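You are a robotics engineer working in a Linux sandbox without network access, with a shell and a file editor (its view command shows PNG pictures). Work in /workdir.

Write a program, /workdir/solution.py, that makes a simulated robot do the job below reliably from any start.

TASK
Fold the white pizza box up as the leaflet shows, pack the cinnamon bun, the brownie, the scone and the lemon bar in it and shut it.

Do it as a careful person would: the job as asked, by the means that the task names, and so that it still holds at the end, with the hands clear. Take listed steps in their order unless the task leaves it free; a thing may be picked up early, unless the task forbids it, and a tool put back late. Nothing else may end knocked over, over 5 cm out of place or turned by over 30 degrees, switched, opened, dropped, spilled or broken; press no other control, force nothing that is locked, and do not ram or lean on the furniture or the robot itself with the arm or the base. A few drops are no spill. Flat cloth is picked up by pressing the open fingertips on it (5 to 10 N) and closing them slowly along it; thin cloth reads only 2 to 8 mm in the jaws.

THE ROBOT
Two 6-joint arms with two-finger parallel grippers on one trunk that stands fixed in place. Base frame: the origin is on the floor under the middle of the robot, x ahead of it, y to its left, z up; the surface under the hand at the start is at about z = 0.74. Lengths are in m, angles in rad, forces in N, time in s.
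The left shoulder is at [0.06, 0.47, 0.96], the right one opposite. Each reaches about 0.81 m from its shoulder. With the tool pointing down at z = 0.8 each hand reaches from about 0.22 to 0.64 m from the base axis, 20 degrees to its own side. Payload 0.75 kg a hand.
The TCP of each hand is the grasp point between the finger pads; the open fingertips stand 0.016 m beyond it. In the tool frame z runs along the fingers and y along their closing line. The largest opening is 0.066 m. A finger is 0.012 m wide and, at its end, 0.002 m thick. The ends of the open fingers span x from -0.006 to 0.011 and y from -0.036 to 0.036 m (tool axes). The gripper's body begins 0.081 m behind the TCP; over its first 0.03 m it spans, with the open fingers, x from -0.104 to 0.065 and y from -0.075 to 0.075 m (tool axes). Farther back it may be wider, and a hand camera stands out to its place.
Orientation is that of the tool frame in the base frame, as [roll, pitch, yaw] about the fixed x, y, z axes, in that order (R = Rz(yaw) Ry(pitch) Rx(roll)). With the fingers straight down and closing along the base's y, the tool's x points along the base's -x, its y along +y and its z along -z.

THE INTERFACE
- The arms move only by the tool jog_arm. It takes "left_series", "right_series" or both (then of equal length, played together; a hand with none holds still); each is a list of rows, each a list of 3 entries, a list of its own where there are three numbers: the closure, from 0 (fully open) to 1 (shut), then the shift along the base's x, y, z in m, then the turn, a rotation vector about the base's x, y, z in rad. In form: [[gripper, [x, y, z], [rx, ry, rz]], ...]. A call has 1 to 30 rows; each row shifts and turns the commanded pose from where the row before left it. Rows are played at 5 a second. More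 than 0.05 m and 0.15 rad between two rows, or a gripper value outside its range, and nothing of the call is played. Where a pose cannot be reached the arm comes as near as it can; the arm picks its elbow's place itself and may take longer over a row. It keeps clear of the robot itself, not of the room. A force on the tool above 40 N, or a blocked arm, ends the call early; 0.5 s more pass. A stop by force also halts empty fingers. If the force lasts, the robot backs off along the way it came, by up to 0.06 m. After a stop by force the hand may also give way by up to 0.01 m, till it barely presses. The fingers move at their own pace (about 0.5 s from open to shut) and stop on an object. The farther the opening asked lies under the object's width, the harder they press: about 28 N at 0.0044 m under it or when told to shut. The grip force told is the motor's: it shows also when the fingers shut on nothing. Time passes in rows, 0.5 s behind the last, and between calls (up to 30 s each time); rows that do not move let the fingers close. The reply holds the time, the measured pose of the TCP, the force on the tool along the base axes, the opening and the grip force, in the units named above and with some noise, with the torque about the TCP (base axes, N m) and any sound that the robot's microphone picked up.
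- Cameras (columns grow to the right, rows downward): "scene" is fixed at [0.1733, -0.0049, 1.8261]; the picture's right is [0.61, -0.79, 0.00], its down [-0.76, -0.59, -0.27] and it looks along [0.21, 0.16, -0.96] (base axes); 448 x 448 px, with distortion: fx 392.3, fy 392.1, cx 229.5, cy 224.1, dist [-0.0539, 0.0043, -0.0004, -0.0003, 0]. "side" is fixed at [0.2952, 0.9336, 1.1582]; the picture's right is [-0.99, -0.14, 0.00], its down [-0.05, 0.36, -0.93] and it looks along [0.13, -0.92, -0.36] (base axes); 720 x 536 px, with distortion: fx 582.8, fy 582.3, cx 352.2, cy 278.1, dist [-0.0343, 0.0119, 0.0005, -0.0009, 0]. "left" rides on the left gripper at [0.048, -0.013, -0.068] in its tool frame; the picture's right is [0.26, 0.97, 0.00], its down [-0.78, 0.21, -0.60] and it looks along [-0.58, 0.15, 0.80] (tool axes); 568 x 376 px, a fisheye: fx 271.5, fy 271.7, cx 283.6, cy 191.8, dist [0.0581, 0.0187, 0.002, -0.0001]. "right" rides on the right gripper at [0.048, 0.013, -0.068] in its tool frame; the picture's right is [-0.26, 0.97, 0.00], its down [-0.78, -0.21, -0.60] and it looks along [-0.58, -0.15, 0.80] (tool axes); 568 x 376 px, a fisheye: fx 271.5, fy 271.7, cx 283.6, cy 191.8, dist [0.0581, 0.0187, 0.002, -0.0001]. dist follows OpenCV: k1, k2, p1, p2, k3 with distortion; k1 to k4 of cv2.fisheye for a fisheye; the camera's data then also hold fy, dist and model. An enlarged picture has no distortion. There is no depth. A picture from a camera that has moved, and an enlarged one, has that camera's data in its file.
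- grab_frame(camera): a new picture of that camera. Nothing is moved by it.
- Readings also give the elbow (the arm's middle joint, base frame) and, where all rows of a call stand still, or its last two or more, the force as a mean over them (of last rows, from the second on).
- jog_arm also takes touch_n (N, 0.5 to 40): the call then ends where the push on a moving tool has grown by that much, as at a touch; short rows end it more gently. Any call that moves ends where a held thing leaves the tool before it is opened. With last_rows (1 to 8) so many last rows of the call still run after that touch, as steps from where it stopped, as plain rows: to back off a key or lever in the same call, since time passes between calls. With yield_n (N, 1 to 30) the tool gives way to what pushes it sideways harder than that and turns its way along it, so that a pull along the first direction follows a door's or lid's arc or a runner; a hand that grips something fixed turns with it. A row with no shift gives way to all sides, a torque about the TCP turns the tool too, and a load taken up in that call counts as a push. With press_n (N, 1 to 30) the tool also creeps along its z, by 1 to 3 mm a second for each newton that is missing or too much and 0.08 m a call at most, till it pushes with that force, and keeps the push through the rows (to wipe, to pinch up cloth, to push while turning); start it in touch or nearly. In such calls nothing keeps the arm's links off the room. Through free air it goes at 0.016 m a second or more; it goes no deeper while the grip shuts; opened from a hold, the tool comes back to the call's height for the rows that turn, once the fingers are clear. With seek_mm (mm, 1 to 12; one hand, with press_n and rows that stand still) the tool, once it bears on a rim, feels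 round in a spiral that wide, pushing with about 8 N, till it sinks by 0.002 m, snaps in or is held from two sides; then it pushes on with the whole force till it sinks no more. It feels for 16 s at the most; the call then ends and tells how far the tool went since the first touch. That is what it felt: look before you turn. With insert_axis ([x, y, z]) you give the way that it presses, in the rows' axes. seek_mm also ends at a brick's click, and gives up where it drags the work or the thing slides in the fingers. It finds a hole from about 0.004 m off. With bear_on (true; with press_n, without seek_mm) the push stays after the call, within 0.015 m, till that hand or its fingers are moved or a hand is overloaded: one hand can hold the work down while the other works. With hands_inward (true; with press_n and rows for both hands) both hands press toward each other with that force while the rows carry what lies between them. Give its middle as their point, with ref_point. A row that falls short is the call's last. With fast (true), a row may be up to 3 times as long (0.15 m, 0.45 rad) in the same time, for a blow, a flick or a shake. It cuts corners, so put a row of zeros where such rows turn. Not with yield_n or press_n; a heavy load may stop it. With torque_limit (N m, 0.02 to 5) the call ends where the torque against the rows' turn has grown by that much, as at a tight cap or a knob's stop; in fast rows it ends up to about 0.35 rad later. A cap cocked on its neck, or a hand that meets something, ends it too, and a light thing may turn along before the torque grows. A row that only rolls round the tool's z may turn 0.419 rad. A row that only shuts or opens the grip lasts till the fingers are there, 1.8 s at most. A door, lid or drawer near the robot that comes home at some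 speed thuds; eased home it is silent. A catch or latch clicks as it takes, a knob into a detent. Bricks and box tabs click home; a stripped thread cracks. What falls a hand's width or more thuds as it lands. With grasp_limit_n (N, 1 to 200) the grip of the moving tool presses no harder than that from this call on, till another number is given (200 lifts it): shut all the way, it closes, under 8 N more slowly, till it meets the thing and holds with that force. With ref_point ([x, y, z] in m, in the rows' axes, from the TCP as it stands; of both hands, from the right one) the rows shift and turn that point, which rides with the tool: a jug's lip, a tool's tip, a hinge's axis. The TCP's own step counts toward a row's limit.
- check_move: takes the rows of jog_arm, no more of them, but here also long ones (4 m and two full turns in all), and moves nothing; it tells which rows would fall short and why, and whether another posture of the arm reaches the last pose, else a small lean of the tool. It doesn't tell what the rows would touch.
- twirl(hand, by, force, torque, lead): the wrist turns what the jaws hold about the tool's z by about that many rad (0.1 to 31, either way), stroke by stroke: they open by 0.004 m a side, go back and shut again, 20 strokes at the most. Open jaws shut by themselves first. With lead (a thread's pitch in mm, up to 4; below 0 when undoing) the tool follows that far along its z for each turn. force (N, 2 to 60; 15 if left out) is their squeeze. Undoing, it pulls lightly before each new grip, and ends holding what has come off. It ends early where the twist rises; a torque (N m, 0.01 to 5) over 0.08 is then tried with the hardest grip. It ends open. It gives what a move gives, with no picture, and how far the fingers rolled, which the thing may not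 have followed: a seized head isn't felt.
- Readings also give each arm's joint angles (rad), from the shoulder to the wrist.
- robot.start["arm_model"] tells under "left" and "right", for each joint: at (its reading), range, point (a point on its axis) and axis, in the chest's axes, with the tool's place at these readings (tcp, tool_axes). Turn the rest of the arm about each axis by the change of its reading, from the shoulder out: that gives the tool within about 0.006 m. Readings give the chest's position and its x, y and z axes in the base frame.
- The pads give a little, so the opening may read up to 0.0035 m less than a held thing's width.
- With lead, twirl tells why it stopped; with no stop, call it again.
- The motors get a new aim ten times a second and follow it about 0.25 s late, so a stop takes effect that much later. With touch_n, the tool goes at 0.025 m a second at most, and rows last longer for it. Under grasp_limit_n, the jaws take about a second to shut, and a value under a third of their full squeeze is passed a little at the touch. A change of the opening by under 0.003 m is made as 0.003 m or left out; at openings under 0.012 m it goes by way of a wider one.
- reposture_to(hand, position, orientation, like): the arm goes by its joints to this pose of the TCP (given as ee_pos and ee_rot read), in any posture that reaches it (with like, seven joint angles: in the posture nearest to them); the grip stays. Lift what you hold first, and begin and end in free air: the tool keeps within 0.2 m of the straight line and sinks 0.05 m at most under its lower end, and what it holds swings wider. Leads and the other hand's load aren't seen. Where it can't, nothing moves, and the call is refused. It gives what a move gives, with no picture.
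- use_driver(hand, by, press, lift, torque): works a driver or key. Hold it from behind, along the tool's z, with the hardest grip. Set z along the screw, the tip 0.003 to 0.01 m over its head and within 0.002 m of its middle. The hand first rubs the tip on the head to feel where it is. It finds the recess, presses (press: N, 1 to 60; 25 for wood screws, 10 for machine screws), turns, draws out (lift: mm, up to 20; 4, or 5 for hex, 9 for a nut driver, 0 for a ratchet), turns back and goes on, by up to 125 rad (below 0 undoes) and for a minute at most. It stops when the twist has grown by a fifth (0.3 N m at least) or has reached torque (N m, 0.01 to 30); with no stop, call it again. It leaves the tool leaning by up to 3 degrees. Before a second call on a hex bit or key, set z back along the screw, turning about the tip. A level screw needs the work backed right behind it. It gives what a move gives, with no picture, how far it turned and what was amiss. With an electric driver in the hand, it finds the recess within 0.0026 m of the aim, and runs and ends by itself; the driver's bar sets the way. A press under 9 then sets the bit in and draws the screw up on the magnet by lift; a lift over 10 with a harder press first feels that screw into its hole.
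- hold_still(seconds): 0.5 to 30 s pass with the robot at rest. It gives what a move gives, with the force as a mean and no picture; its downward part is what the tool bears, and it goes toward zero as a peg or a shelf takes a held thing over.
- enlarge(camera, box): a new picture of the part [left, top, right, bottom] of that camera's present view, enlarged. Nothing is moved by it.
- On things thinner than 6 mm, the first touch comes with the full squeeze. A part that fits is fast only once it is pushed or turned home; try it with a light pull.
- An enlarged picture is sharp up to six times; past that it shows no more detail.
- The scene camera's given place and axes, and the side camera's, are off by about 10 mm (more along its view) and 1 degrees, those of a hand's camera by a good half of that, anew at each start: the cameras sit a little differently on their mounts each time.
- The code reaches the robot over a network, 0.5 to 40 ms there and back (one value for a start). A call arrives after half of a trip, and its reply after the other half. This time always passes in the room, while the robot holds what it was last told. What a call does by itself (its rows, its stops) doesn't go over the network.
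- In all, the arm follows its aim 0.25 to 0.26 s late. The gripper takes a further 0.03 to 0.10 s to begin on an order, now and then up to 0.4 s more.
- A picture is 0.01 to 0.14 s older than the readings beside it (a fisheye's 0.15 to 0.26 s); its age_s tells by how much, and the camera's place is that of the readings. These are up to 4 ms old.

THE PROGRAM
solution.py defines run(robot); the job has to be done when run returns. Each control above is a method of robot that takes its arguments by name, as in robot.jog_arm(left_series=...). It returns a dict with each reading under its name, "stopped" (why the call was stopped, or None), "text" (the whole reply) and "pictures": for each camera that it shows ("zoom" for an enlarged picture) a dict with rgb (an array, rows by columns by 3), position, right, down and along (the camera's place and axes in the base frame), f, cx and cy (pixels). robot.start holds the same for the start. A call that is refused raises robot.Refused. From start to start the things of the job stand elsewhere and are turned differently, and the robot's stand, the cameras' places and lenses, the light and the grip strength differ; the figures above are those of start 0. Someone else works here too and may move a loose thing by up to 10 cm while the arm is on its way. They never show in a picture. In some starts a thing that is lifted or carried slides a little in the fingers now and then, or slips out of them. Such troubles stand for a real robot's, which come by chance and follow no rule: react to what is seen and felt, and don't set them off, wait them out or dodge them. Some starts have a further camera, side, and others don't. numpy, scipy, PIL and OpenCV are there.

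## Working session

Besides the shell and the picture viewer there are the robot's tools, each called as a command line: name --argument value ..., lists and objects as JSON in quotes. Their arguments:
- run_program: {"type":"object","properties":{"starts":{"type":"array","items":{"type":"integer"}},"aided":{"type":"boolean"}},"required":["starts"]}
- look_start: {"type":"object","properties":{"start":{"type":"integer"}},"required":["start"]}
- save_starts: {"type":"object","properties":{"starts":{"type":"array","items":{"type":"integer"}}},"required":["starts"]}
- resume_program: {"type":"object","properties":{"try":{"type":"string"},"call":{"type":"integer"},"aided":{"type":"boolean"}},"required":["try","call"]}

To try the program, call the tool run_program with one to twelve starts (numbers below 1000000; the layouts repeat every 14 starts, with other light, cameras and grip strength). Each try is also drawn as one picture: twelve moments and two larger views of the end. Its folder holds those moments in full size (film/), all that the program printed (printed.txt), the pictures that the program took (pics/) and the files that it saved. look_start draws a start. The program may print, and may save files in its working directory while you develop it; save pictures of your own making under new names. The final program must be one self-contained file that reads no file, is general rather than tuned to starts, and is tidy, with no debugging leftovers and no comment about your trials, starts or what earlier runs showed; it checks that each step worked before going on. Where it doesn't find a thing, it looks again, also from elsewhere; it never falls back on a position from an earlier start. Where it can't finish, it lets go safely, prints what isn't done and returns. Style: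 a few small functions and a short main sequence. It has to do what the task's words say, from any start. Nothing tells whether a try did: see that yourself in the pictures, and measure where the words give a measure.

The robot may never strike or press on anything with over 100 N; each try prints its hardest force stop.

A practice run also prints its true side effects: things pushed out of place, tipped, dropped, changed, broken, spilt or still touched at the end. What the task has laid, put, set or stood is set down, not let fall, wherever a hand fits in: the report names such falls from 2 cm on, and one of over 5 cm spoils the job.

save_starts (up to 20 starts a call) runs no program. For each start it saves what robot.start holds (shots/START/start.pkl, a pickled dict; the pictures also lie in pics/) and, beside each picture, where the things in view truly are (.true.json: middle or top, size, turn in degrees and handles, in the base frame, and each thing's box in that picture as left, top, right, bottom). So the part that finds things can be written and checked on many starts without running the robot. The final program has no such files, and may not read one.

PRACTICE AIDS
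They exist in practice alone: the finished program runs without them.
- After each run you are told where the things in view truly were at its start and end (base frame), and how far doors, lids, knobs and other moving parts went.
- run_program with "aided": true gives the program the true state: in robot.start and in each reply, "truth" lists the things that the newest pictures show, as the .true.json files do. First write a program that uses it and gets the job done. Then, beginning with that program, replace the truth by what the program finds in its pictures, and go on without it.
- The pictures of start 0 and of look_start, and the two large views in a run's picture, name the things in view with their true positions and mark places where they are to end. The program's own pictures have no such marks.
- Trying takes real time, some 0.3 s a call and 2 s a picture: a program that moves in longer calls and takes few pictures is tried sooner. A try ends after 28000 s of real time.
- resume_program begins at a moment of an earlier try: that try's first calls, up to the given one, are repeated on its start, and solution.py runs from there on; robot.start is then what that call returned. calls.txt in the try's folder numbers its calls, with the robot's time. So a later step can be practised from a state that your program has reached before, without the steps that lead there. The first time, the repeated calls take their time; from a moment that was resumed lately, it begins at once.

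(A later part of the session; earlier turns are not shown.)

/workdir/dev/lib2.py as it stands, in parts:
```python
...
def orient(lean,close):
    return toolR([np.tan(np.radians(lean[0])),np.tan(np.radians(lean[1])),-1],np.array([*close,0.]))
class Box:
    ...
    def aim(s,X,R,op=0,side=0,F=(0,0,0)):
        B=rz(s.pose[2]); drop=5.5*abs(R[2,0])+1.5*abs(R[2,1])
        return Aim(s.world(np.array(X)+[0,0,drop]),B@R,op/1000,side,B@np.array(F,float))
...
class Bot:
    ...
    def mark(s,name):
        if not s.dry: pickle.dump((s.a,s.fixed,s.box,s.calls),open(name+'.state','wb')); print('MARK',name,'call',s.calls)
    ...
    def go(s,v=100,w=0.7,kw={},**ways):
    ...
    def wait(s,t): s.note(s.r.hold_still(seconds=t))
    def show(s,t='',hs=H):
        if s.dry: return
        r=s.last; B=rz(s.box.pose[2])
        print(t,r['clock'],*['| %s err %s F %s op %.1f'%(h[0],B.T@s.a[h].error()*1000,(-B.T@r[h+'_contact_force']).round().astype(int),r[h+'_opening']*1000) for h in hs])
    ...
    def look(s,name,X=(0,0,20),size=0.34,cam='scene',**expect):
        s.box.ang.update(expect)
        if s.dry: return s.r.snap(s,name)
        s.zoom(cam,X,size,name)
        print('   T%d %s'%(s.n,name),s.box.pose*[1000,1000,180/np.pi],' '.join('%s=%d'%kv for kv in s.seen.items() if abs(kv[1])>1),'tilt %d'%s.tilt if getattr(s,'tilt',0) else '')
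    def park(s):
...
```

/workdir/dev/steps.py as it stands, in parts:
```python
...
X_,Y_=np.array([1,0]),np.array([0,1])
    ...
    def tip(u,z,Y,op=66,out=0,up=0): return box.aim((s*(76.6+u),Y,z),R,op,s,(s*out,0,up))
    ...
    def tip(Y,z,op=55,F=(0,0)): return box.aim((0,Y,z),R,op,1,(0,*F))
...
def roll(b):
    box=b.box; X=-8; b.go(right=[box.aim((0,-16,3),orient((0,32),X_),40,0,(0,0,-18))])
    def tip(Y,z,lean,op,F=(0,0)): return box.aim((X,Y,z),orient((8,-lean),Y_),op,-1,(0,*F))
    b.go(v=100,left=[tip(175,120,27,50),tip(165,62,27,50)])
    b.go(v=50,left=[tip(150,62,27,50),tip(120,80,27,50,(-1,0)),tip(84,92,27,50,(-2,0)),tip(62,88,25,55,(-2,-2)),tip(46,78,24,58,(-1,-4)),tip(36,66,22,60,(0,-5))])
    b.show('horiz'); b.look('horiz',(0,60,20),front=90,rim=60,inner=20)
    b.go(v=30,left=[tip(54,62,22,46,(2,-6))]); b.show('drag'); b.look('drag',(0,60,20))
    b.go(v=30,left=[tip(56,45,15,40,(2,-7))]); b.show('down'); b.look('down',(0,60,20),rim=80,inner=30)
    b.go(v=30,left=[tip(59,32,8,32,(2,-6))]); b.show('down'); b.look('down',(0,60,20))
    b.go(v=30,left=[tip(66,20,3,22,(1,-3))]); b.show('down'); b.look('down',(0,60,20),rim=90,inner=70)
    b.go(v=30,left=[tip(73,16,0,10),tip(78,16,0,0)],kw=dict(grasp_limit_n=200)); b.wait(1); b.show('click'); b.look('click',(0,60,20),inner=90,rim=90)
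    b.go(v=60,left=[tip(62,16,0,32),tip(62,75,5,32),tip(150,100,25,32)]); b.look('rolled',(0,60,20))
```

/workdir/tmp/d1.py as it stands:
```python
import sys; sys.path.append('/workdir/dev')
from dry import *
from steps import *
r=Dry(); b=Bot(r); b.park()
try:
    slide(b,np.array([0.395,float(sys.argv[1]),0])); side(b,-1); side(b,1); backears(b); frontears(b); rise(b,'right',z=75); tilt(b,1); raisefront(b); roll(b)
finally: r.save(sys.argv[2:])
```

resume_program --try "028_start1" --call 108 --aided true

```text
start 1: the program ran to its end; ended at 207 s after 17 calls; force stops 0; side effects: bun box is still touched; picture: runs/031_start1/film.png
truly, at the start (base frame, m): white pizza box middle [0.39, 0.006, 0.741], turned 180.0 degrees; cinnamon bun middle [0.442, 0.301, 0.762], turned 17.0 degrees; white pizza box inside top [0.39, 0.004, 0.743], turned 180.0 degrees; brownie middle [0.356, 0.277, 0.761], turned 23.0 degrees; scone middle [0.328, 0.365, 0.763], turned 37.0 degrees; lemon bar middle [0.414, 0.39, 0.76], turned 102.0 degrees; white pizza box right side middle [0.287, 0.006, 0.741], turned to -0.0 degrees (shut 90.0, open 0.0); white pizza box right back ear middle [0.287, -0.101, 0.741], turned to 0.0 degrees (shut 90.0, open 0.0); white pizza box right front ear middle [0.288, 0.114, 0.741], turned to -0.0 degrees (shut 90.0, open 0.0); white pizza box back wall middle [0.389, -0.101, 0.741], turned to -0.0 degrees (shut 90.0, open 0.0); white pizza box front wall middle [0.39, 0.113, 0.741], turned to -0.0 degrees (shut 90.0, open 0.0); white pizza box wall top middle [0.39, 0.142, 0.741], turned to -0.0 degrees (shut 90.0, open 0.0); white pizza box right lid wing middle [0.298, -0.206, 0.741], turned to 0.0 degrees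 (shut 90.0, open 0.0); white pizza box left side middle [0.492, 0.006, 0.741], turned to -0.0 degrees (shut 90.0, open 0.0); white pizza box inner wall middle [0.39, 0.171, 0.741], turned to 0.0 degrees (shut 90.0, open 0.0); white pizza box lid middle [0.389, -0.203, 0.741], turned to 0.0 degrees (shut 90.0, open 0.0)
truly, at the end (base frame, m): white pizza box middle [0.408, -0.078, 0.741], turned 174.0 degrees; cinnamon bun middle [0.442, 0.301, 0.762], turned 17.0 degrees; white pizza box inside top [0.408, -0.08, 0.743], turned 174.0 degrees; brownie middle [0.356, 0.277, 0.761], turned 23.0 degrees; scone middle [0.328, 0.365, 0.763], turned 37.0 degrees; lemon bar middle [0.414, 0.39, 0.76], turned 102.0 degrees; white pizza box back wall middle [0.397, -0.185, 0.741], turned to 0.0 degrees (shut 90.0, open 0.0); white pizza box right back ear middle [0.345, -0.16, 0.772], turned to 70.9 degrees (shut 90.0, open 0.0); white pizza box left back ear middle [0.454, -0.17, 0.772], turned to 74.5 degrees (shut 90.0, open 0.0); white pizza box right side middle [0.327, -0.07, 0.767], turned to 79.3 degrees (shut 90.0, open 0.0); white pizza box wall top middle [0.42, 0.034, 0.785], turned to 41.7 degrees (shut 90.0, open 0.0); white pizza box left side middle [0.49, -0.087, 0.767], turned to 77.3 degrees (shut 90.0, open 0.0); white pizza box inner wall middle [0.418, 0.011, 0.8], turned to 60.3 degrees (shut 90.0, open 0.0); white pizza box front wall middle [0.419, 0.018, 0.762], turned to 52.3 degrees (shut 90.0, open 0.0); white pizza box right front ear middle [0.365, 0.007, 0.772], turned to 86.0 degrees (shut 90.0, open 0.0); white pizza box left front ear middle [0.47, -0.004, 0.773], turned to 84.6 degrees (shut 90.0, open 0.0)
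truly, parts that move: white pizza box right side turns from 90 (shut) to 0 (open) degrees: -0 at the start, -0 to 91.7 on the way, 79.3 at the end; white pizza box right back ear turns from 90 (shut) to 0 (open) degrees: 0 at the start, 0 to 70.9 on the way, 70.9 at the end; white pizza box right front ear turns from 90 (shut) to 0 (open) degrees: -0 at the start, -0 to 114.8 on the way, 86 at the end; white pizza box back wall turns from 90 (shut) to 0 (open) degrees: -0 at the start, -0 to -0 on the way, 0 at the end; white pizza box front wall turns from 90 (shut) to 0 (open) degrees: -0 at the start, -0 to 94.2 on the way, 52.3 at the end; white pizza box wall top turns from 90 (shut) to 0 (open) degrees: -0 at the start, -0 to 85.7 on the way, 41.7 at the end; white pizza box right lid wing turns from 90 (shut) to 0 (open) degrees: 0 at the start, 0 to 0 on the way, 0 at the end; white pizza box left side turns from 90 (shut) to 0 (open) degrees: -0 at the start, -0 to 92.1 on the way, 77.3 at the end
horiz 196.9 | l err [ 0.1  4.1 -3.6] F [ 7 -7 -7] op 60.8 | r err [-1.2 -2.2  1. ] F [ -1  -1 -15] op 40.6
   T1 horiz [408.1 -78.2  -5.9] rim=55 inner=17 front=94 earNf=114 earFf=114 earNb=70 earFb=74 sideN=79 sideF=79 
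drag 197.9 | l err [ 1.2 -0.5  1.2] F [-4  6 -5] op 46.3 | r err [-1.2 -2.2  1. ] F [ -2  -2 -14] op 40.6
   T2 drag [408.2 -78.2  -6. ] rim=66 inner=17 front=81 earNf=98 earFf=99 earNb=70 earFb=74 sideN=80 sideF=79 
down 199.0 | l err [ 1.2 -3.7  2.5] F [  4  -2 -10] op 40.8 | r err [-0.7 -2.2  0.9] F [ -2  -1 -14] op 40.6
   T3 down [408.  -78.1  -6. ] rim=85 inner=23 front=81 earNf=101 earFf=103 earNb=70 earFb=74 sideN=91 sideF=91 
down 200.0 | l err [ 0.9 -5.8 12.6] F [  8  -6 -18] op 34.6 | r err [-0.7 -2.2  0.9] F [ -2  -3 -14] op 40.6
   T4 down [408.  -78.1  -6. ] rim=57 inner=62 front=83 earNf=98 earFf=102 earNb=70 earFb=74 sideN=90 sideF=92 
down 201.0 | l err [ 0.8 -9.1 21.2] F [ 12  -9 -21] op 25.7 | r err [-0.7 -2.2  0.9] F [ -2  -2 -13] op 40.6
   T5 down [408.  -78.2  -5.9] rim=18 inner=109 front=90 earNf=91 earFf=101 earFb=74 earNb=70 sideF=92 sideN=83 
click 203.4 | l err [ 1.4 -8.9 23.5] F [ 12 -11 -20] op 24.2 | r err [ 0.1 -2.8  0.9] F [ -1  -1 -14] op 40.6
   T6 click [408.2 -78.4  -6.1] rim=22 inner=109 front=90 earNf=91 earFf=99 earFb=74 earNb=70 sideN=83 sideF=92 
   T7 rolled [408.3 -78.4  -6.1] earNb=70 earFb=74 sideN=79 rim=41 sideF=77 inner=60 front=52 earNf=86 earFf=84 
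MARK rolled call 125
```

```bash
cd /workdir; python3 - <<'E'
s=open('dev/steps.py').read()
s=s.replace("""    b.go(v=30,left=[tip(54,62,22,46,(2,-6))]); b.show('drag'); b.look('drag',(0,60,20))
    b.go(v=30,left=[tip(56,45,15,40,(2,-7))]);""","""    b.wait(3); b.go(v=30,left=[tip(52,75,25,50,(1,-3))]); b.show('drag'); b.look('drag',(0,60,20))
    b.go(v=30,left=[tip(48,60,25,44,(0,-5))]); b.show('down'); b.look('down',(0,60,20))
    b.go(v=30,left=[tip(50,45,15,38,(1,-7))]);""").replace("tip(59,32,8,32,(2,-6))","tip(55,32,8,30,(1,-6))").replace("tip(66,20,3,22,(1,-3))","tip(65,20,3,20,(0,-3))")
open('dev/steps.py','w').write(s)
s=open('dev/lib2.py').read()
s=s.replace("for kv in s.seen.items() if abs(kv[1])>1)","for kv in sorted(s.seen.items()) if abs(kv[1])>1)")
open('dev/lib2.py','w').write(s)
E
python3 tmp/d1.py -0.155 2>&1 | tail -1 | cut -c1-120
```

```text
rolled   158s 11:rail/fish | l el1.00 p0.65 r-1.0..-0.4 r el1.79 p0.51 r1.4..1.4 | l: r:0:f+/floor,0:f-/floor,5:f+/earFb
```

resume_program --try "028_start1" --call 108 --aided true

```text
start 1: the program ran to its end; ended at 212 s after 20 calls; force stops 0; side effects: bun box is still touched; picture: runs/032_start1/film.png
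truly, at the start (base frame, m): white pizza box middle [0.39, 0.006, 0.741], turned 180.0 degrees; cinnamon bun middle [0.442, 0.301, 0.762], turned 17.0 degrees; white pizza box inside top [0.39, 0.004, 0.743], turned 180.0 degrees; brownie middle [0.356, 0.277, 0.761], turned 23.0 degrees; scone middle [0.328, 0.365, 0.763], turned 37.0 degrees; lemon bar middle [0.414, 0.39, 0.76], turned 102.0 degrees; white pizza box right side middle [0.287, 0.006, 0.741], turned to -0.0 degrees (shut 90.0, open 0.0); white pizza box right back ear middle [0.287, -0.101, 0.741], turned to 0.0 degrees (shut 90.0, open 0.0); white pizza box right front ear middle [0.288, 0.114, 0.741], turned to -0.0 degrees (shut 90.0, open 0.0); white pizza box back wall middle [0.389, -0.101, 0.741], turned to -0.0 degrees (shut 90.0, open 0.0); white pizza box front wall middle [0.39, 0.113, 0.741], turned to -0.0 degrees (shut 90.0, open 0.0); white pizza box wall top middle [0.39, 0.142, 0.741], turned to -0.0 degrees (shut 90.0, open 0.0); white pizza box right lid wing middle [0.298, -0.206, 0.741], turned to 0.0 degrees (shut 90.0, open 0.0); white pizza box left side middle [0.492, 0.006, 0.741], turned to -0.0 degrees (shut 90.0, open 0.0); white pizza box inner wall middle [0.39, 0.171, 0.741], turned to 0.0 degrees (shut 90.0, open 0.0); white pizza box lid middle [0.389, -0.203, 0.741], turned to 0.0 degrees (shut 90.0, open 0.0)
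truly, at the end (base frame, m): white pizza box middle [0.408, -0.079, 0.741], turned 174.0 degrees; cinnamon bun middle [0.442, 0.301, 0.762], turned 17.0 degrees; white pizza box inside top [0.408, -0.081, 0.743], turned 174.0 degrees; brownie middle [0.356, 0.277, 0.761], turned 23.0 degrees; scone middle [0.328, 0.365, 0.763], turned 37.0 degrees; lemon bar middle [0.414, 0.39, 0.76], turned 102.0 degrees; white pizza box back wall middle [0.397, -0.185, 0.741], turned to 0.0 degrees (shut 90.0, open 0.0); white pizza box right back ear middle [0.345, -0.16, 0.772], turned to 70.9 degrees (shut 90.0, open 0.0); white pizza box left back ear middle [0.454, -0.17, 0.772], turned to 74.5 degrees (shut 90.0, open 0.0); white pizza box right side middle [0.328, -0.07, 0.767], turned to 79.3 degrees (shut 90.0, open 0.0); white pizza box wall top middle [0.42, 0.033, 0.786], turned to 33.1 degrees (shut 90.0, open 0.0); white pizza box left side middle [0.49, -0.088, 0.767], turned to 77.3 degrees (shut 90.0, open 0.0); white pizza box inner wall middle [0.418, 0.011, 0.801], turned to 65.5 degrees (shut 90.0, open 0.0); white pizza box front wall middle [0.419, 0.017, 0.762], turned to 53.6 degrees (shut 90.0, open 0.0); white pizza box right front ear middle [0.365, 0.006, 0.772], turned to 86.3 degrees (shut 90.0, open 0.0); white pizza box left front ear middle [0.47, -0.004, 0.773], turned to 85.0 degrees (shut 90.0, open 0.0)
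truly, parts that move: white pizza box right side turns from 90 (shut) to 0 (open) degrees: -0 at the start, -0 to 87.9 on the way, 79.3 at the end; white pizza box right back ear turns from 90 (shut) to 0 (open) degrees: 0 at the start, 0 to 70.9 on the way, 70.9 at the end; white pizza box right front ear turns from 90 (shut) to 0 (open) degrees: -0 at the start, -0 to 115 on the way, 86.3 at the end; white pizza box back wall turns from 90 (shut) to 0 (open) degrees: -0 at the start, -0 to -0 on the way, 0 at the end; white pizza box front wall turns from 90 (shut) to 0 (open) degrees: -0 at the start, -0 to 94.2 on the way, 53.6 at the end; white pizza box wall top turns from 90 (shut) to 0 (open) degrees: -0 at the start, -0 to 60.6 on the way, 33.1 at the end; white pizza box right lid wing turns from 90 (shut) to 0 (open) degrees: 0 at the start, 0 to 0 on the way, 0 at the end; white pizza box left side turns from 90 (shut) to 0 (open) degrees: -0 at the start, -0 to 87.9 on the way, 77.3 at the end
horiz 196.9 | l err [ 0.9  4.5 -3.2] F [ 4 -5 -7] op 60.6 | r err [-1.2 -2.2  1. ] F [ -1   0 -15] op 40.6
   T1 horiz [408.1 -78.2  -5.9] earFb=74 earFf=114 earNb=70 earNf=114 front=94 inner=18 rim=55 sideF=79 sideN=79 
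drag 201.6 | l err [ 0.4  1.5 -3.7] F [-6  5 -1] op 49.9 | r err [-1.2 -2.2  1. ] F [ -1  -1 -14] op 40.6
   T2 drag [408.1 -78.3  -5.9] earFb=74 earFf=93 earNb=70 earNf=91 front=82 inner=14 rim=55 sideF=78 sideN=79 
down 202.7 | l err [ 1.3 -4.1  2.3] F [ 5 -3 -7] op 44.5 | r err [-0.8 -2.2  0.9] F [ -2  -2 -14] op 40.6
   T3 down [408.2 -78.2  -6. ] earFb=74 earFf=108 earNb=70 earNf=105 front=92 inner=18 rim=57 sideF=81 sideN=82 
down 203.6 | l err [ 1.2 -5.3  8.9] F [  6  -5 -16] op 38.7 | r err [-0.7 -2.2  0.9] F [ -1  -1 -14] op 40.6
   T4 down [408.  -78.3  -6. ] earFb=74 earFf=108 earNb=70 earNf=105 front=91 inner=38 rim=54 sideF=84 sideN=84 
down 205.1 | l err [ 1.4 -5.2 17.7] F [ 14 -12 -23] op 32.5 | r err [ 0.1 -2.8  0.9] F [ -1  -2 -13] op 40.3
   T5 down [408.3 -78.3  -6.1] earFb=74 earFf=104 earNb=70 earNf=101 front=91 inner=69 rim=36 sideF=85 sideN=84 
down 206.0 | l err [ 1.5 -2.2  2.8] F [ 6 -6 -6] op 19.0 | r err [-0.4 -2.8  1. ] F [ -1  -1 -13] op 40.3
   T6 down [408.3 -78.5  -6.2] earFb=74 earFf=89 earNb=70 earNf=89 front=89 inner=106 rim=56 sideF=87 sideN=87 
click 208.9 | l err [ 1.6 -0.6  4.7] F [ 7 -8 -6] op 8.3 | r err [-0.9 -3.4  0.4] F [ -1  -1 -14] op 40.3
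   T7 click [408.3 -78.8  -6.1] earFb=74 earFf=90 earNb=70 earNf=90 front=90 inner=118 rim=60 sideF=87 sideN=87 
   T8 rolled [408.4 -78.7  -6.1] earFb=74 earFf=85 earNb=70 earNf=86 front=53 inner=65 rim=33 sideF=77 sideN=79 
MARK rolled call 128
```

```bash
cd /workdir; python3 - <<'E'
s=open('dev/steps.py').read()
a=s.index("    b.wait(3); b.go(v=30,left=[tip(52,75")
s=s[:a]+'''    b.wait(3); b.go(v=30,left=[tip(54,77,25,50,(1,-3))])
    b.go(v=30,left=[tip(54,60,25,44,(0,-5))]); b.show('down'); b.look('down',(0,60,20))
    b.go(v=30,left=[tip(53,45,15,37,(1,-7))]); b.show('down'); b.look('down',(0,60,20),rim=80,inner=30)
    b.go(v=30,left=[tip(58,34,8,28,(1,-6))]); b.show('down'); b.look('down',(0,60,20))
    b.go(v=30,left=[tip(66,27,3,19,(0,-3))]); b.show('down'); b.look('down',(0,60,20),rim=90,inner=70)
    b.go(v=30,left=[tip(73,26,0,10),tip(78,26,0,0)],kw=dict(grasp_limit_n=15)); b.wait(1); b.show('pinch'); b.look('pinch',(0,60,20),inner=90,rim=90)
    b.go(v=15,left=[tip(78,22,0,0,(0,-12)),tip(78,12,0,0,(0,-15))]); b.show('click'); b.look('click',(0,60,20))
    b.go(v=60,left=[tip(62,16,0,32),tip(62,75,5,32),tip(150,100,25,32)]); b.look('rolled',(0,60,20))
'''
open('dev/steps.py','w').write(s)
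E
python3 tmp/d1.py -0.155 2>&1 | tail -1 | cut -c1-120
```

```text
rolled   160s 11:rail/fish | l el1.00 p0.65 r-1.0..-0.4 r el1.79 p0.51 r1.4..1.4 | l: r:0:f+/floor,0:f-/floor,5:f+/earFb
```

resume_program --try "028_start1" --call 108 --aided true

```text
start 1: the program ran to its end; ended at 214 s after 21 calls; force stops 0; side effects: bun box is still touched; picture: runs/033_start1/film.png
truly, at the start (base frame, m): white pizza box middle [0.39, 0.006, 0.741], turned 180.0 degrees; cinnamon bun middle [0.442, 0.301, 0.762], turned 17.0 degrees; white pizza box inside top [0.39, 0.004, 0.743], turned 180.0 degrees; brownie middle [0.356, 0.277, 0.761], turned 23.0 degrees; scone middle [0.328, 0.365, 0.763], turned 37.0 degrees; lemon bar middle [0.414, 0.39, 0.76], turned 102.0 degrees; white pizza box right side middle [0.287, 0.006, 0.741], turned to -0.0 degrees (shut 90.0, open 0.0); white pizza box right back ear middle [0.287, -0.101, 0.741], turned to 0.0 degrees (shut 90.0, open 0.0); white pizza box right front ear middle [0.288, 0.114, 0.741], turned to -0.0 degrees (shut 90.0, open 0.0); white pizza box back wall middle [0.389, -0.101, 0.741], turned to -0.0 degrees (shut 90.0, open 0.0); white pizza box front wall middle [0.39, 0.113, 0.741], turned to -0.0 degrees (shut 90.0, open 0.0); white pizza box wall top middle [0.39, 0.142, 0.741], turned to -0.0 degrees (shut 90.0, open 0.0); white pizza box right lid wing middle [0.298, -0.206, 0.741], turned to 0.0 degrees (shut 90.0, open 0.0); white pizza box left side middle [0.492, 0.006, 0.741], turned to -0.0 degrees (shut 90.0, open 0.0); white pizza box inner wall middle [0.39, 0.171, 0.741], turned to 0.0 degrees (shut 90.0, open 0.0); white pizza box lid middle [0.389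, -0.203, 0.741], turned to 0.0 degrees (shut 90.0, open 0.0)
truly, at the end (base frame, m): white pizza box middle [0.408, -0.077, 0.741], turned 174.0 degrees; cinnamon bun middle [0.442, 0.301, 0.762], turned 17.0 degrees; white pizza box inside top [0.408, -0.079, 0.743], turned 174.0 degrees; brownie middle [0.356, 0.277, 0.761], turned 23.0 degrees; scone middle [0.328, 0.365, 0.763], turned 37.0 degrees; lemon bar middle [0.414, 0.39, 0.76], turned 102.0 degrees; white pizza box back wall middle [0.396, -0.184, 0.741], turned to 0.0 degrees (shut 90.0, open 0.0); white pizza box right back ear middle [0.344, -0.158, 0.772], turned to 70.9 degrees (shut 90.0, open 0.0); white pizza box left back ear middle [0.454, -0.168, 0.772], turned to 74.5 degrees (shut 90.0, open 0.0); white pizza box right side middle [0.327, -0.068, 0.767], turned to 79.3 degrees (shut 90.0, open 0.0); white pizza box wall top middle [0.42, 0.033, 0.786], turned to 51.6 degrees (shut 90.0, open 0.0); white pizza box left side middle [0.489, -0.086, 0.767], turned to 77.3 degrees (shut 90.0, open 0.0); white pizza box inner wall middle [0.417, 0.012, 0.804], turned to 39.3 degrees (shut 90.0, open 0.0); white pizza box front wall middle [0.418, 0.019, 0.762], turned to 53.6 degrees (shut 90.0, open 0.0); white pizza box right front ear middle [0.364, 0.008, 0.772], turned to 86.2 degrees (shut 90.0, open 0.0); white pizza box left front ear middle [0.47, -0.003, 0.773], turned to 85.5 degrees (shut 90.0, open 0.0)
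truly, parts that move: white pizza box right side turns from 90 (shut) to 0 (open) degrees: -0 at the start, -0 to 89.2 on the way, 79.3 at the end; white pizza box right back ear turns from 90 (shut) to 0 (open) degrees: 0 at the start, 0 to 70.9 on the way, 70.9 at the end; white pizza box right front ear turns from 90 (shut) to 0 (open) degrees: -0 at the start, -0 to 115 on the way, 86.2 at the end; white pizza box back wall turns from 90 (shut) to 0 (open) degrees: -0 at the start, -0 to -0 on the way, 0 at the end; white pizza box front wall turns from 90 (shut) to 0 (open) degrees: -0 at the start, -0 to 94.2 on the way, 53.6 at the end; white pizza box wall top turns from 90 (shut) to 0 (open) degrees: -0 at the start, -0 to 91.2 on the way, 51.6 at the end; white pizza box right lid wing turns from 90 (shut) to 0 (open) degrees: 0 at the start, 0 to 0 on the way, 0 at the end; white pizza box left side turns from 90 (shut) to 0 (open) degrees: -0 at the start, -0 to 89.2 on the way, 77.3 at the end
horiz 196.9 | l err [ 0.9  4.5 -3.2] F [ 4 -5 -7] op 60.6 | r err [-1.2 -2.2  1. ] F [ -1   0 -15] op 40.6
   T1 horiz [408.1 -78.2  -5.9] earFb=74 earFf=114 earNb=70 earNf=114 front=94 inner=18 rim=55 sideF=79 sideN=79 
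down 202.7 | l err [ 0.5 -3.2  2.7] F [ 3 -1 -8] op 44.7 | r err [-0.8 -2.2  0.9] F [ -2  -2 -14] op 40.6
   T2 down [408.2 -78.3  -6.1] earFb=74 earFf=103 earNb=70 earNf=99 front=87 inner=18 rim=60 sideF=80 sideN=81 
down 203.6 | l err [ 0.3 -6.3  7.2] F [  5  -3 -13] op 38.0 | r err [-0.7 -2.2  0.9] F [ -1  -2 -14] op 40.6
   T3 down [408.1 -78.3  -6. ] earFb=74 earFf=110 earNb=70 earNf=106 front=91 inner=24 rim=71 sideF=87 sideN=87 
down 204.5 | l err [ 0.3  0.2 -3.6] F [ 7 -4 -4] op 28.1 | r err [-0.7 -2.   1. ] F [ -2  -1 -13] op 40.3
   T4 down [408.3 -78.1  -6.1] earFb=74 earFf=90 earNb=70 earNf=90 front=88 inner=55 rim=89 sideF=89 sideN=89 
down 205.5 | l err [-0.9 -2.3 -0.4] F [ 6 -5 -3] op 19.2 | r err [-0.7 -2.   1. ] F [ -1  -2 -14] op 40.3
   T5 down [408.2 -78.2  -6. ] earFb=74 earFf=89 earNb=70 earNf=89 front=88 inner=68 rim=91 sideF=89 sideN=89 
pinch 207.9 | l err [-1.  -3.9 -0.5] F [ 6 -4  0] op 17.4 | r err [-1.3 -2.6  0.5] F [ -2  -2 -14] op 40.3
   T6 pinch [408.2 -78.2  -6. ] earFb=74 earFf=89 earNb=70 earNf=89 front=88 inner=71 rim=90 sideF=89 sideN=89 
click 209.8 | l err [-0.1 -3.7 11.1] F [  4  -4 -29] op 18.2 | r err [-1.3 -2.6  0.5] F [  0  -3 -13] op 40.3
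   T7 click [408.2 -78.2  -6. ] earFb=74 earFf=89 earNb=70 earNf=89 front=88 inner=71 rim=90 sideF=89 sideN=89 
   T8 rolled [407.7 -77.1  -6.2] earFb=74 earFf=85 earNb=70 earNf=86 front=53 inner=39 rim=51 sideF=77 sideN=79 
MARK rolled call 129
```

```bash
cd /workdir; python3 - <<'E'
s=open('dev/steps.py').read()
a=s.index("    b.go(v=30,left=[tip(66,27,3,19")
s=s[:a]+'''    b.mark('wrapped')
    click(b)
def click(b):
    box=b.box; X=-8
    def tip(Y,z,lean,op,F=(0,0)): return box.aim((X,Y,z),orient((8,-lean),Y_),op,-1,(0,*F))
    b.go(v=30,left=[tip(63,20,3,23,(0,-3))]); b.show('down'); b.look('down',(0,60,20),rim=90,inner=70)
    b.go(v=30,left=[tip(73,16,0,10),tip(78,16,0,0)],kw=dict(grasp_limit_n=200)); b.wait(1); b.show('pinch'); b.look('pinch',(0,60,20),inner=90,rim=90)
    b.go(v=60,left=[tip(62,16,0,32),tip(62,75,5,32),tip(150,100,25,32)]); b.look('rolled',(0,60,20))
'''
open('dev/steps.py','w').write(s)
E
python3 tmp/d1.py -0.155 2>&1 | tail -1 | cut -c1-120; cat solution.py
```

```text
rolled   158s 11:rail/fish | l el1.00 p0.65 r-1.0..-0.4 r el1.79 p0.51 r1.4..1.4 | l: r:0:f+/floor,0:f-/floor,5:f+/earFb
import sys; sys.path.append('/workdir/dev')
from steps import *
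def run(robot):
    b=Bot(robot,'/workdir/runs/028_start1/front.state')
    roll(b); b.mark('rolled')
```

resume_program --try "028_start1" --call 108 --aided true

```text
start 1: the program ran to its end; ended at 212 s after 19 calls; force stops 0; side effects: bun box is still touched; picture: runs/034_start1/film.png
truly, at the start (base frame, m): white pizza box middle [0.39, 0.006, 0.741], turned 180.0 degrees; cinnamon bun middle [0.442, 0.301, 0.762], turned 17.0 degrees; white pizza box inside top [0.39, 0.004, 0.743], turned 180.0 degrees; brownie middle [0.356, 0.277, 0.761], turned 23.0 degrees; scone middle [0.328, 0.365, 0.763], turned 37.0 degrees; lemon bar middle [0.414, 0.39, 0.76], turned 102.0 degrees; white pizza box right side middle [0.287, 0.006, 0.741], turned to -0.0 degrees (shut 90.0, open 0.0); white pizza box right back ear middle [0.287, -0.101, 0.741], turned to 0.0 degrees (shut 90.0, open 0.0); white pizza box right front ear middle [0.288, 0.114, 0.741], turned to -0.0 degrees (shut 90.0, open 0.0); white pizza box back wall middle [0.389, -0.101, 0.741], turned to -0.0 degrees (shut 90.0, open 0.0); white pizza box front wall middle [0.39, 0.113, 0.741], turned to -0.0 degrees (shut 90.0, open 0.0); white pizza box wall top middle [0.39, 0.142, 0.741], turned to -0.0 degrees (shut 90.0, open 0.0); white pizza box right lid wing middle [0.298, -0.206, 0.741], turned to 0.0 degrees (shut 90.0, open 0.0); white pizza box left side middle [0.492, 0.006, 0.741], turned to -0.0 degrees (shut 90.0, open 0.0); white pizza box inner wall middle [0.39, 0.171, 0.741], turned to 0.0 degrees (shut 90.0, open 0.0); white pizza box lid middle [0.389, -0.203, 0.741], turned to 0.0 degrees (shut 90.0, open 0.0)
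truly, at the end (base frame, m): white pizza box middle [0.408, -0.078, 0.741], turned 174.0 degrees; cinnamon bun middle [0.442, 0.301, 0.762], turned 17.0 degrees; white pizza box inside top [0.408, -0.08, 0.743], turned 174.0 degrees; brownie middle [0.356, 0.277, 0.761], turned 23.0 degrees; scone middle [0.328, 0.365, 0.763], turned 37.0 degrees; lemon bar middle [0.414, 0.39, 0.76], turned 102.0 degrees; white pizza box back wall middle [0.397, -0.185, 0.741], turned to 0.0 degrees (shut 90.0, open 0.0); white pizza box right back ear middle [0.344, -0.16, 0.772], turned to 70.9 degrees (shut 90.0, open 0.0); white pizza box left back ear middle [0.454, -0.169, 0.772], turned to 74.5 degrees (shut 90.0, open 0.0); white pizza box right side middle [0.327, -0.07, 0.767], turned to 79.3 degrees (shut 90.0, open 0.0); white pizza box wall top middle [0.42, 0.032, 0.786], turned to 53.0 degrees (shut 90.0, open 0.0); white pizza box left side middle [0.49, -0.087, 0.767], turned to 77.3 degrees (shut 90.0, open 0.0); white pizza box inner wall middle [0.418, 0.011, 0.805], turned to 34.8 degrees (shut 90.0, open 0.0); white pizza box front wall middle [0.418, 0.018, 0.762], turned to 53.6 degrees (shut 90.0, open 0.0); white pizza box right front ear middle [0.364, 0.007, 0.772], turned to 86.3 degrees (shut 90.0, open 0.0); white pizza box left front ear middle [0.47, -0.004, 0.773], turned to 85.6 degrees (shut 90.0, open 0.0)
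truly, parts that move: white pizza box right side turns from 90 (shut) to 0 (open) degrees: -0 at the start, -0 to 90.1 on the way, 79.3 at the end; white pizza box right back ear turns from 90 (shut) to 0 (open) degrees: 0 at the start, 0 to 70.9 on the way, 70.9 at the end; white pizza box right front ear turns from 90 (shut) to 0 (open) degrees: -0 at the start, -0 to 115.4 on the way, 86.3 at the end; white pizza box back wall turns from 90 (shut) to 0 (open) degrees: -0 at the start, -0 to -0 on the way, 0 at the end; white pizza box front wall turns from 90 (shut) to 0 (open) degrees: -0 at the start, -0 to 94.2 on the way, 53.6 at the end; white pizza box wall top turns from 90 (shut) to 0 (open) degrees: -0 at the start, -0 to 97.4 on the way, 53 at the end; white pizza box right lid wing turns from 90 (shut) to 0 (open) degrees: 0 at the start, 0 to 0 on the way, 0 at the end; white pizza box left side turns from 90 (shut) to 0 (open) degrees: -0 at the start, -0 to 90 on the way, 77.3 at the end
horiz 196.9 | l err [ 0.1  4.1 -3.6] F [ 7 -7 -7] op 60.8 | r err [-1.2 -2.2  1. ] F [ -1  -1 -15] op 40.6
   T1 horiz [408.1 -78.2  -5.9] earFb=74 earFf=114 earNb=70 earNf=114 front=94 inner=17 rim=55 sideF=79 sideN=79 
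down 202.7 | l err [ 1.6 -2.7  2.5] F [ 3 -2 -9] op 44.7 | r err [-0.8 -2.2  0.9] F [ -1  -2 -14] op 40.6
   T2 down [408.1 -78.3  -6. ] earFb=74 earFf=103 earNb=70 earNf=99 front=87 inner=18 rim=61 sideF=80 sideN=81 
down 203.6 | l err [ 0.8 -6.   6. ] F [  5  -1 -12] op 38.2 | r err [-0.7 -2.2  0.9] F [ -1  -1 -14] op 40.6
   T3 down [408.1 -78.2  -5.9] earFb=74 earFf=111 earNb=70 earNf=106 front=91 inner=23 rim=72 sideF=88 sideN=87 
down 204.6 | l err [ 0.8  0.4 -2.7] F [ 5 -4 -5] op 28.3 | r err [-0.7 -2.   1. ] F [ -1  -2 -14] op 40.6
   T4 down [408.1 -78.   -6. ] earFb=74 earFf=89 earNb=70 earNf=89 front=88 inner=48 rim=96 sideF=90 sideN=90 
MARK wrapped call 120
down 205.7 | l err [ 0.9 -2.5  2.6] F [ 6 -6 -6] op 22.6 | r err [-0.7 -2.   1. ] F [ -1  -1 -14] op 40.3
   T5 down [408.1 -78.1  -6. ] earFb=74 earFf=89 earNb=70 earNf=89 front=88 inner=58 rim=97 sideF=90 sideN=90 
pinch 208.7 | l err [ 0.5 -5.   5.7] F [ 6 -5 -3] op 18.7 | r err [-1.3 -2.6  0.5] F [ -2  -2 -14] op 40.3
   T6 pinch [408.  -78.3  -6. ] earFb=74 earFf=89 earNb=70 earNf=89 front=88 inner=66 rim=94 sideF=89 sideN=89 
   T7 rolled [408.1 -78.3  -6. ] earFb=74 earFf=85 earNb=70 earNf=86 front=53 inner=34 rim=53 sideF=77 sideN=79 
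MARK rolled call 127
```

```bash
cd /workdir; python3 - <<'E'
s=open('dev/steps.py').read()
a=s.index("    b.go(v=30,left=[tip(63,20,3,23")
s=s[:a]+'''    b.go(v=30,left=[tip(59,12,0,27,(0,-3))]); b.show('down'); b.look('down',(0,60,20),rim=90,inner=70)
    b.go(v=30,left=[tip(66,9,0,10),tip(74,9,0,0)],kw=dict(grasp_limit_n=200)); b.wait(1); b.show('pinch'); b.look('pinch',(0,60,20),inner=90,rim=90)
    b.go(v=30,left=[tip(78,9,0,0,(10,0))],right=[box.aim((0,-16,3),orient((0,32),X_),40,0,(0,-3,-22))]); b.wait(1); b.show('push'); b.look('push',(0,60,20))
    b.go(v=30,left=[tip(78,15,0,0,(6,10))]); b.wait(1); b.show('up'); b.look('up',(0,60,20))
    b.go(v=30,left=[tip(78,9,0,0,(0,-15))]); b.wait(1); b.show('dn'); b.look('dn',(0,60,20))
    b.go(v=60,left=[tip(62,16,0,32),tip(62,75,5,32),tip(150,100,25,32)]); b.look('rolled',(0,60,20))
'''
open('dev/steps.py','w').write(s)
E
cat > solution.py <<'E'
import sys; sys.path.append('/workdir/dev')
from steps import *
def run(robot):
    b=Bot(robot,'/workdir/runs/034_start1/wrapped.state')
    click(b); b.mark('rolled')
E
```

```text
(no output)
```

resume_program --try "034_start1" --call 120 --aided true

```text
start 1: the program ran to its end; ended at 221 s after 16 calls; force stops 0; side effects: bun box is still touched; picture: runs/035_start1/film.png
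truly, at the start (base frame, m): white pizza box middle [0.39, 0.006, 0.741], turned 180.0 degrees; cinnamon bun middle [0.442, 0.301, 0.762], turned 17.0 degrees; white pizza box inside top [0.39, 0.004, 0.743], turned 180.0 degrees; brownie middle [0.356, 0.277, 0.761], turned 23.0 degrees; scone middle [0.328, 0.365, 0.763], turned 37.0 degrees; lemon bar middle [0.414, 0.39, 0.76], turned 102.0 degrees; white pizza box right side middle [0.287, 0.006, 0.741], turned to -0.0 degrees (shut 90.0, open 0.0); white pizza box right back ear middle [0.287, -0.101, 0.741], turned to 0.0 degrees (shut 90.0, open 0.0); white pizza box right front ear middle [0.288, 0.114, 0.741], turned to -0.0 degrees (shut 90.0, open 0.0); white pizza box back wall middle [0.389, -0.101, 0.741], turned to -0.0 degrees (shut 90.0, open 0.0); white pizza box front wall middle [0.39, 0.113, 0.741], turned to -0.0 degrees (shut 90.0, open 0.0); white pizza box wall top middle [0.39, 0.142, 0.741], turned to -0.0 degrees (shut 90.0, open 0.0); white pizza box right lid wing middle [0.298, -0.206, 0.741], turned to 0.0 degrees (shut 90.0, open 0.0); white pizza box left side middle [0.492, 0.006, 0.741], turned to -0.0 degrees (shut 90.0, open 0.0); white pizza box inner wall middle [0.39, 0.171, 0.741], turned to 0.0 degrees (shut 90.0, open 0.0); white pizza box lid middle [0.389, -0.203, 0.741], turned to 0.0 degrees (shut 90.0, open 0.0)
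truly, at the end (base frame, m): white pizza box middle [0.409, -0.079, 0.741], turned 174.0 degrees; cinnamon bun middle [0.442, 0.301, 0.762], turned 17.0 degrees; white pizza box inside top [0.409, -0.081, 0.743], turned 174.0 degrees; brownie middle [0.356, 0.277, 0.761], turned 23.0 degrees; scone middle [0.328, 0.365, 0.763], turned 37.0 degrees; lemon bar middle [0.414, 0.39, 0.76], turned 102.0 degrees; white pizza box back wall middle [0.397, -0.185, 0.741], turned to 0.0 degrees (shut 90.0, open 0.0); white pizza box right back ear middle [0.345, -0.16, 0.771], turned to 70.9 degrees (shut 90.0, open 0.0); white pizza box left back ear middle [0.453, -0.17, 0.771], turned to 74.5 degrees (shut 90.0, open 0.0); white pizza box right side middle [0.329, -0.07, 0.767], turned to 80.1 degrees (shut 90.0, open 0.0); white pizza box left side middle [0.489, -0.088, 0.767], turned to 80.1 degrees (shut 90.0, open 0.0); white pizza box wall top middle [0.421, 0.031, 0.786], turned to 47.5 degrees (shut 90.0, open 0.0); white pizza box inner wall middle [0.419, 0.007, 0.797], turned to 60.9 degrees (shut 90.0, open 0.0); white pizza box front wall middle [0.42, 0.017, 0.762], turned to 53.9 degrees (shut 90.0, open 0.0); white pizza box right front ear middle [0.366, 0.007, 0.772], turned to 85.8 degrees (shut 90.0, open 0.0); white pizza box left front ear middle [0.47, -0.005, 0.772], turned to 85.7 degrees (shut 90.0, open 0.0)
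truly, parts that move: white pizza box right side turns from 90 (shut) to 0 (open) degrees: -0 at the start, -0 to 90.1 on the way, 80.1 at the end; white pizza box right back ear turns from 90 (shut) to 0 (open) degrees: 0 at the start, 0 to 70.9 on the way, 70.9 at the end; white pizza box right front ear turns from 90 (shut) to 0 (open) degrees: -0 at the start, -0 to 115.4 on the way, 85.8 at the end; white pizza box back wall turns from 90 (shut) to 0 (open) degrees: -0 at the start, -0 to 0.5 on the way, 0 at the end; white pizza box front wall turns from 90 (shut) to 0 (open) degrees: -0 at the start, -0 to 94.2 on the way, 53.9 at the end; white pizza box wall top turns from 90 (shut) to 0 (open) degrees: -0 at the start, -0 to 96.9 on the way, 47.5 at the end; white pizza box right lid wing turns from 90 (shut) to 0 (open) degrees: 0 at the start, 0 to 0 on the way, 0 at the end; white pizza box left side turns from 90 (shut) to 0 (open) degrees: -0 at the start, -0 to 90 on the way, 80.1 at the end
down 205.9 | l err [ 0.1 -3.4  1.4] F [ 6 -6 -4] op 28.3 | r err [-0.7 -2.   1. ] F [ -1  -2 -14] op 40.3
   T1 down [408.1 -78.1  -6. ] earFb=74 earFf=89 earNb=70 earNf=89 front=88 inner=58 rim=96 sideF=90 sideN=90 
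pinch 208.9 | l err [0.9 3.4 2.9] F [-1  1  0] op 8.3 | r err [-0.6 -3.6  0.4] F [  0   1 -15] op 40.3
   T2 pinch [408.9 -79.4  -6.3] earFb=74 earFf=89 earNb=70 earNf=89 front=90 inner=109 rim=70 sideF=88 sideN=88 
push 211.3 | l err [-0.3  0.3  2.5] F [-2 14 -2] op 8.3 | r err [-1.6 -1.7  0.5] F [  2   0 -30] op 40.3
   T3 push [409.  -79.2  -6.3] earFb=74 earFf=89 earNb=70 earNf=89 front=90 inner=109 rim=70 sideF=88 sideN=88 
up 214.0 | l err [-1.  -0.4 -1.6] F [-4 10 16] op 8.3 | r err [-1.7 -2.   0.6] F [  2  -1 -32] op 40.3
   T4 up [408.9 -79.   -6.4] earFb=74 earFf=89 earNb=70 earNf=89 front=90 inner=110 rim=69 sideF=88 sideN=88 tilt 1
dn 217.2 | l err [-0.4  0.9  2.4] F [  0  -1 -24] op 8.3 | r err [-1.  -1.3  0.6] F [  1   0 -28] op 40.3
   T5 dn [408.9 -78.9  -6.4] earFb=74 earFf=89 earNb=70 earNf=89 front=90 inner=108 rim=71 sideF=88 sideN=88 
   T6 rolled [409.  -78.9  -6.4] earFb=74 earFf=85 earNb=70 earNf=85 front=53 inner=60 rim=47 sideF=80 sideN=80 
MARK rolled call 136
```

```bash
cd /workdir; python3 - <<'E'
s=open('dev/steps.py').read()
a=s.index("    b.go(v=30,left=[tip(59,12,0,27")
s=s[:a]+'''    b.go(v=30,left=[tip(59,14,0,27,(0,-3))])
    b.go(v=30,left=[tip(66,12,0,10),tip(74,12,0,0)],kw=dict(grasp_limit_n=200)); b.wait(1); b.show('pinch'); b.look('pinch',(0,60,20),inner=90,rim=90)
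    b.go(v=30,left=[tip(78,12,0,0)]*2,kw=dict(grasp_limit_n=9)); b.wait(1); b.show('light'); b.look('light',(0,60,20))
    b.go(v=15,left=[tip(78,4,0,0,(0,-15))]); b.wait(1); b.show('dn'); b.look('dn',(0,60,20))
    b.go(v=30,left=[tip(78,30,0,0,(0,5))]); b.show('up'); b.look('up',(0,60,20))
    b.go(v=30,left=[tip(78,30,0,0)]*2,kw=dict(grasp_limit_n=14))
    b.go(v=15,left=[tip(78,10,0,0,(0,-20))]); b.wait(1); b.show('dn'); b.look('dn',(0,60,20))
    b.go(v=60,left=[tip(62,16,0,32),tip(62,75,5,32),tip(150,100,25,32)]); b.look('rolled',(0,60,20))
'''
open('dev/steps.py','w').write(s)
E
```

```text
(no output)
```

resume_program --try "034_start1" --call 120 --aided true

```text
start 1: the program ran to its end; ended at 224 s after 18 calls; force stops 0; side effects: bun box is still touched; picture: runs/036_start1/film.png
truly, at the start (base frame, m): white pizza box middle [0.39, 0.006, 0.741], turned 180.0 degrees; cinnamon bun middle [0.442, 0.301, 0.762], turned 17.0 degrees; white pizza box inside top [0.39, 0.004, 0.743], turned 180.0 degrees; brownie middle [0.356, 0.277, 0.761], turned 23.0 degrees; scone middle [0.328, 0.365, 0.763], turned 37.0 degrees; lemon bar middle [0.414, 0.39, 0.76], turned 102.0 degrees; white pizza box right side middle [0.287, 0.006, 0.741], turned to -0.0 degrees (shut 90.0, open 0.0); white pizza box right back ear middle [0.287, -0.101, 0.741], turned to 0.0 degrees (shut 90.0, open 0.0); white pizza box right front ear middle [0.288, 0.114, 0.741], turned to -0.0 degrees (shut 90.0, open 0.0); white pizza box back wall middle [0.389, -0.101, 0.741], turned to -0.0 degrees (shut 90.0, open 0.0); white pizza box front wall middle [0.39, 0.113, 0.741], turned to -0.0 degrees (shut 90.0, open 0.0); white pizza box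 wall top middle [0.39, 0.142, 0.741], turned to -0.0 degrees (shut 90.0, open 0.0); white pizza box right lid wing middle [0.298, -0.206, 0.741], turned to 0.0 degrees (shut 90.0, open 0.0); white pizza box left side middle [0.492, 0.006, 0.741], turned to -0.0 degrees (shut 90.0, open 0.0); white pizza box inner wall middle [0.39, 0.171, 0.741], turned to 0.0 degrees (shut 90.0, open 0.0); white pizza box lid middle [0.389, -0.203, 0.741], turned to 0.0 degrees (shut 90.0, open 0.0)
truly, at the end (base frame, m): white pizza box middle [0.404, -0.075, 0.741], turned 176.0 degrees; cinnamon bun middle [0.442, 0.301, 0.762], turned 17.0 degrees; white pizza box inside top [0.404, -0.076, 0.743], turned 176.0 degrees; brownie middle [0.356, 0.277, 0.761], turned 23.0 degrees; scone middle [0.328, 0.365, 0.763], turned 37.0 degrees; lemon bar middle [0.414, 0.39, 0.76], turned 102.0 degrees; white pizza box right back ear middle [0.347, -0.158, 0.768], turned to 70.9 degrees (shut 90.0, open 0.0); white pizza box left back ear middle [0.447, -0.164, 0.768], turned to 74.5 degrees (shut 90.0, open 0.0); white pizza box back wall middle [0.396, -0.182, 0.741], turned to 0.0 degrees (shut 90.0, open 0.0); white pizza box right side middle [0.327, -0.069, 0.767], turned to 88.8 degrees (shut 90.0, open 0.0); white pizza box left side middle [0.481, -0.08, 0.767], turned to 88.8 degrees (shut 90.0, open 0.0); white pizza box inner wall middle [0.409, 0.0, 0.768], turned to 98.8 degrees (shut 90.0, open 0.0); white pizza box wall top middle [0.409, 0.004, 0.793], turned to 80.3 degrees (shut 90.0, open 0.0); white pizza box front wall middle [0.41, 0.007, 0.767], turned to 89.5 degrees (shut 90.0, open 0.0); white pizza box right front ear middle [0.362, 0.007, 0.768], turned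 to 89.6 degrees (shut 90.0, open 0.0); white pizza box left front ear middle [0.457, 0.0, 0.768], turned to 89.6 degrees (shut 90.0, open 0.0)
truly, parts that move: white pizza box right side turns from 90 (shut) to 0 (open) degrees: -0 at the start, -0 to 90.1 on the way, 88.8 at the end; white pizza box right back ear turns from 90 (shut) to 0 (open) degrees: 0 at the start, 0 to 70.9 on the way, 70.9 at the end; white pizza box right front ear turns from 90 (shut) to 0 (open) degrees: -0 at the start, -0 to 89.9 on the way, 89.6 at the end; white pizza box back wall turns from 90 (shut) to 0 (open) degrees: -0 at the start, -0 to 3.4 on the way, 0 at the end; white pizza box front wall turns from 90 (shut) to 0 (open) degrees: -0 at the start, -0 to 90 on the way, 89.5 at the end; white pizza box wall top turns from 90 (shut) to 0 (open) degrees: -0 at the start, -0 to 97 on the way, 80.3 at the end; white pizza box right lid wing turns from 90 (shut) to 0 (open) degrees: 0 at the start, 0 to 0 on the way, 0 at the end; white pizza box left side turns from 90 (shut) to 0 (open) degrees: -0 at the start, -0 to 90 on the way, 88.8 at the end
pinch 209.0 | l err [1.2 2.9 2. ] F [-3  3 -1] op 8.6 | r err [-0.6 -3.6  0.4] F [ -1  -1 -14] op 40.3
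   T1 pinch [409.  -79.4  -6.3] earFb=74 earNb=70 earNf=89 front=90 inner=110 rim=69 sideF=88 sideN=88 
light 211.4 | l err [-0.6  0.3  1.8] F [-5  6  0] op 8.6 | r err [-0.5 -3.7  0.4] F [ -1   0 -15] op 40.3
   T2 light [409.  -79.5  -6.3] earFb=74 earNb=70 earNf=89 front=90 inner=110 rim=70 sideF=88 sideN=88 
  >> 212.6 heard: click, click
dn 214.1 | l err [-0.1  0.3 -2.1] F [  4  -4 -21] op 9.1 | r err [-0.1 -3.5  0.5] F [  0  -1 -14] op 40.3
   T3 dn [408.7 -79.5  -6.5] earFb=74 earNb=70 earNf=89 front=89 inner=99 rim=80 sideF=88 sideN=88 
up 215.6 | l err [ -3.6   2.2 -18.3] F [-6  7 16] op 8.8 | r err [-1.9 -0.6  4.3] F [  0   0 -19] op 39.8
   T4 up [407.  -78.1  -5.7] back=3 earFb=74 earNb=70 earNf=89 front=89 inner=99 rim=80 sideF=88 sideN=88 tilt 3
dn 220.1 | l err [-6.5  3.5 -8.6] F [  3  -3 -24] op 8.8 | r err [-5.7  0.8  0.4] F [ -1  -5 -12] op 39.8
   T5 dn [403.7 -74.4  -4.2] earFb=74 earNb=70 earNf=89 front=89 inner=99 rim=80 sideF=88 sideN=88 
   T6 rolled [403.8 -74.6  -4.2] earFb=74 earNb=70 earNf=89 front=89 inner=98 rim=80 sideF=88 sideN=88 
MARK rolled call 138
```

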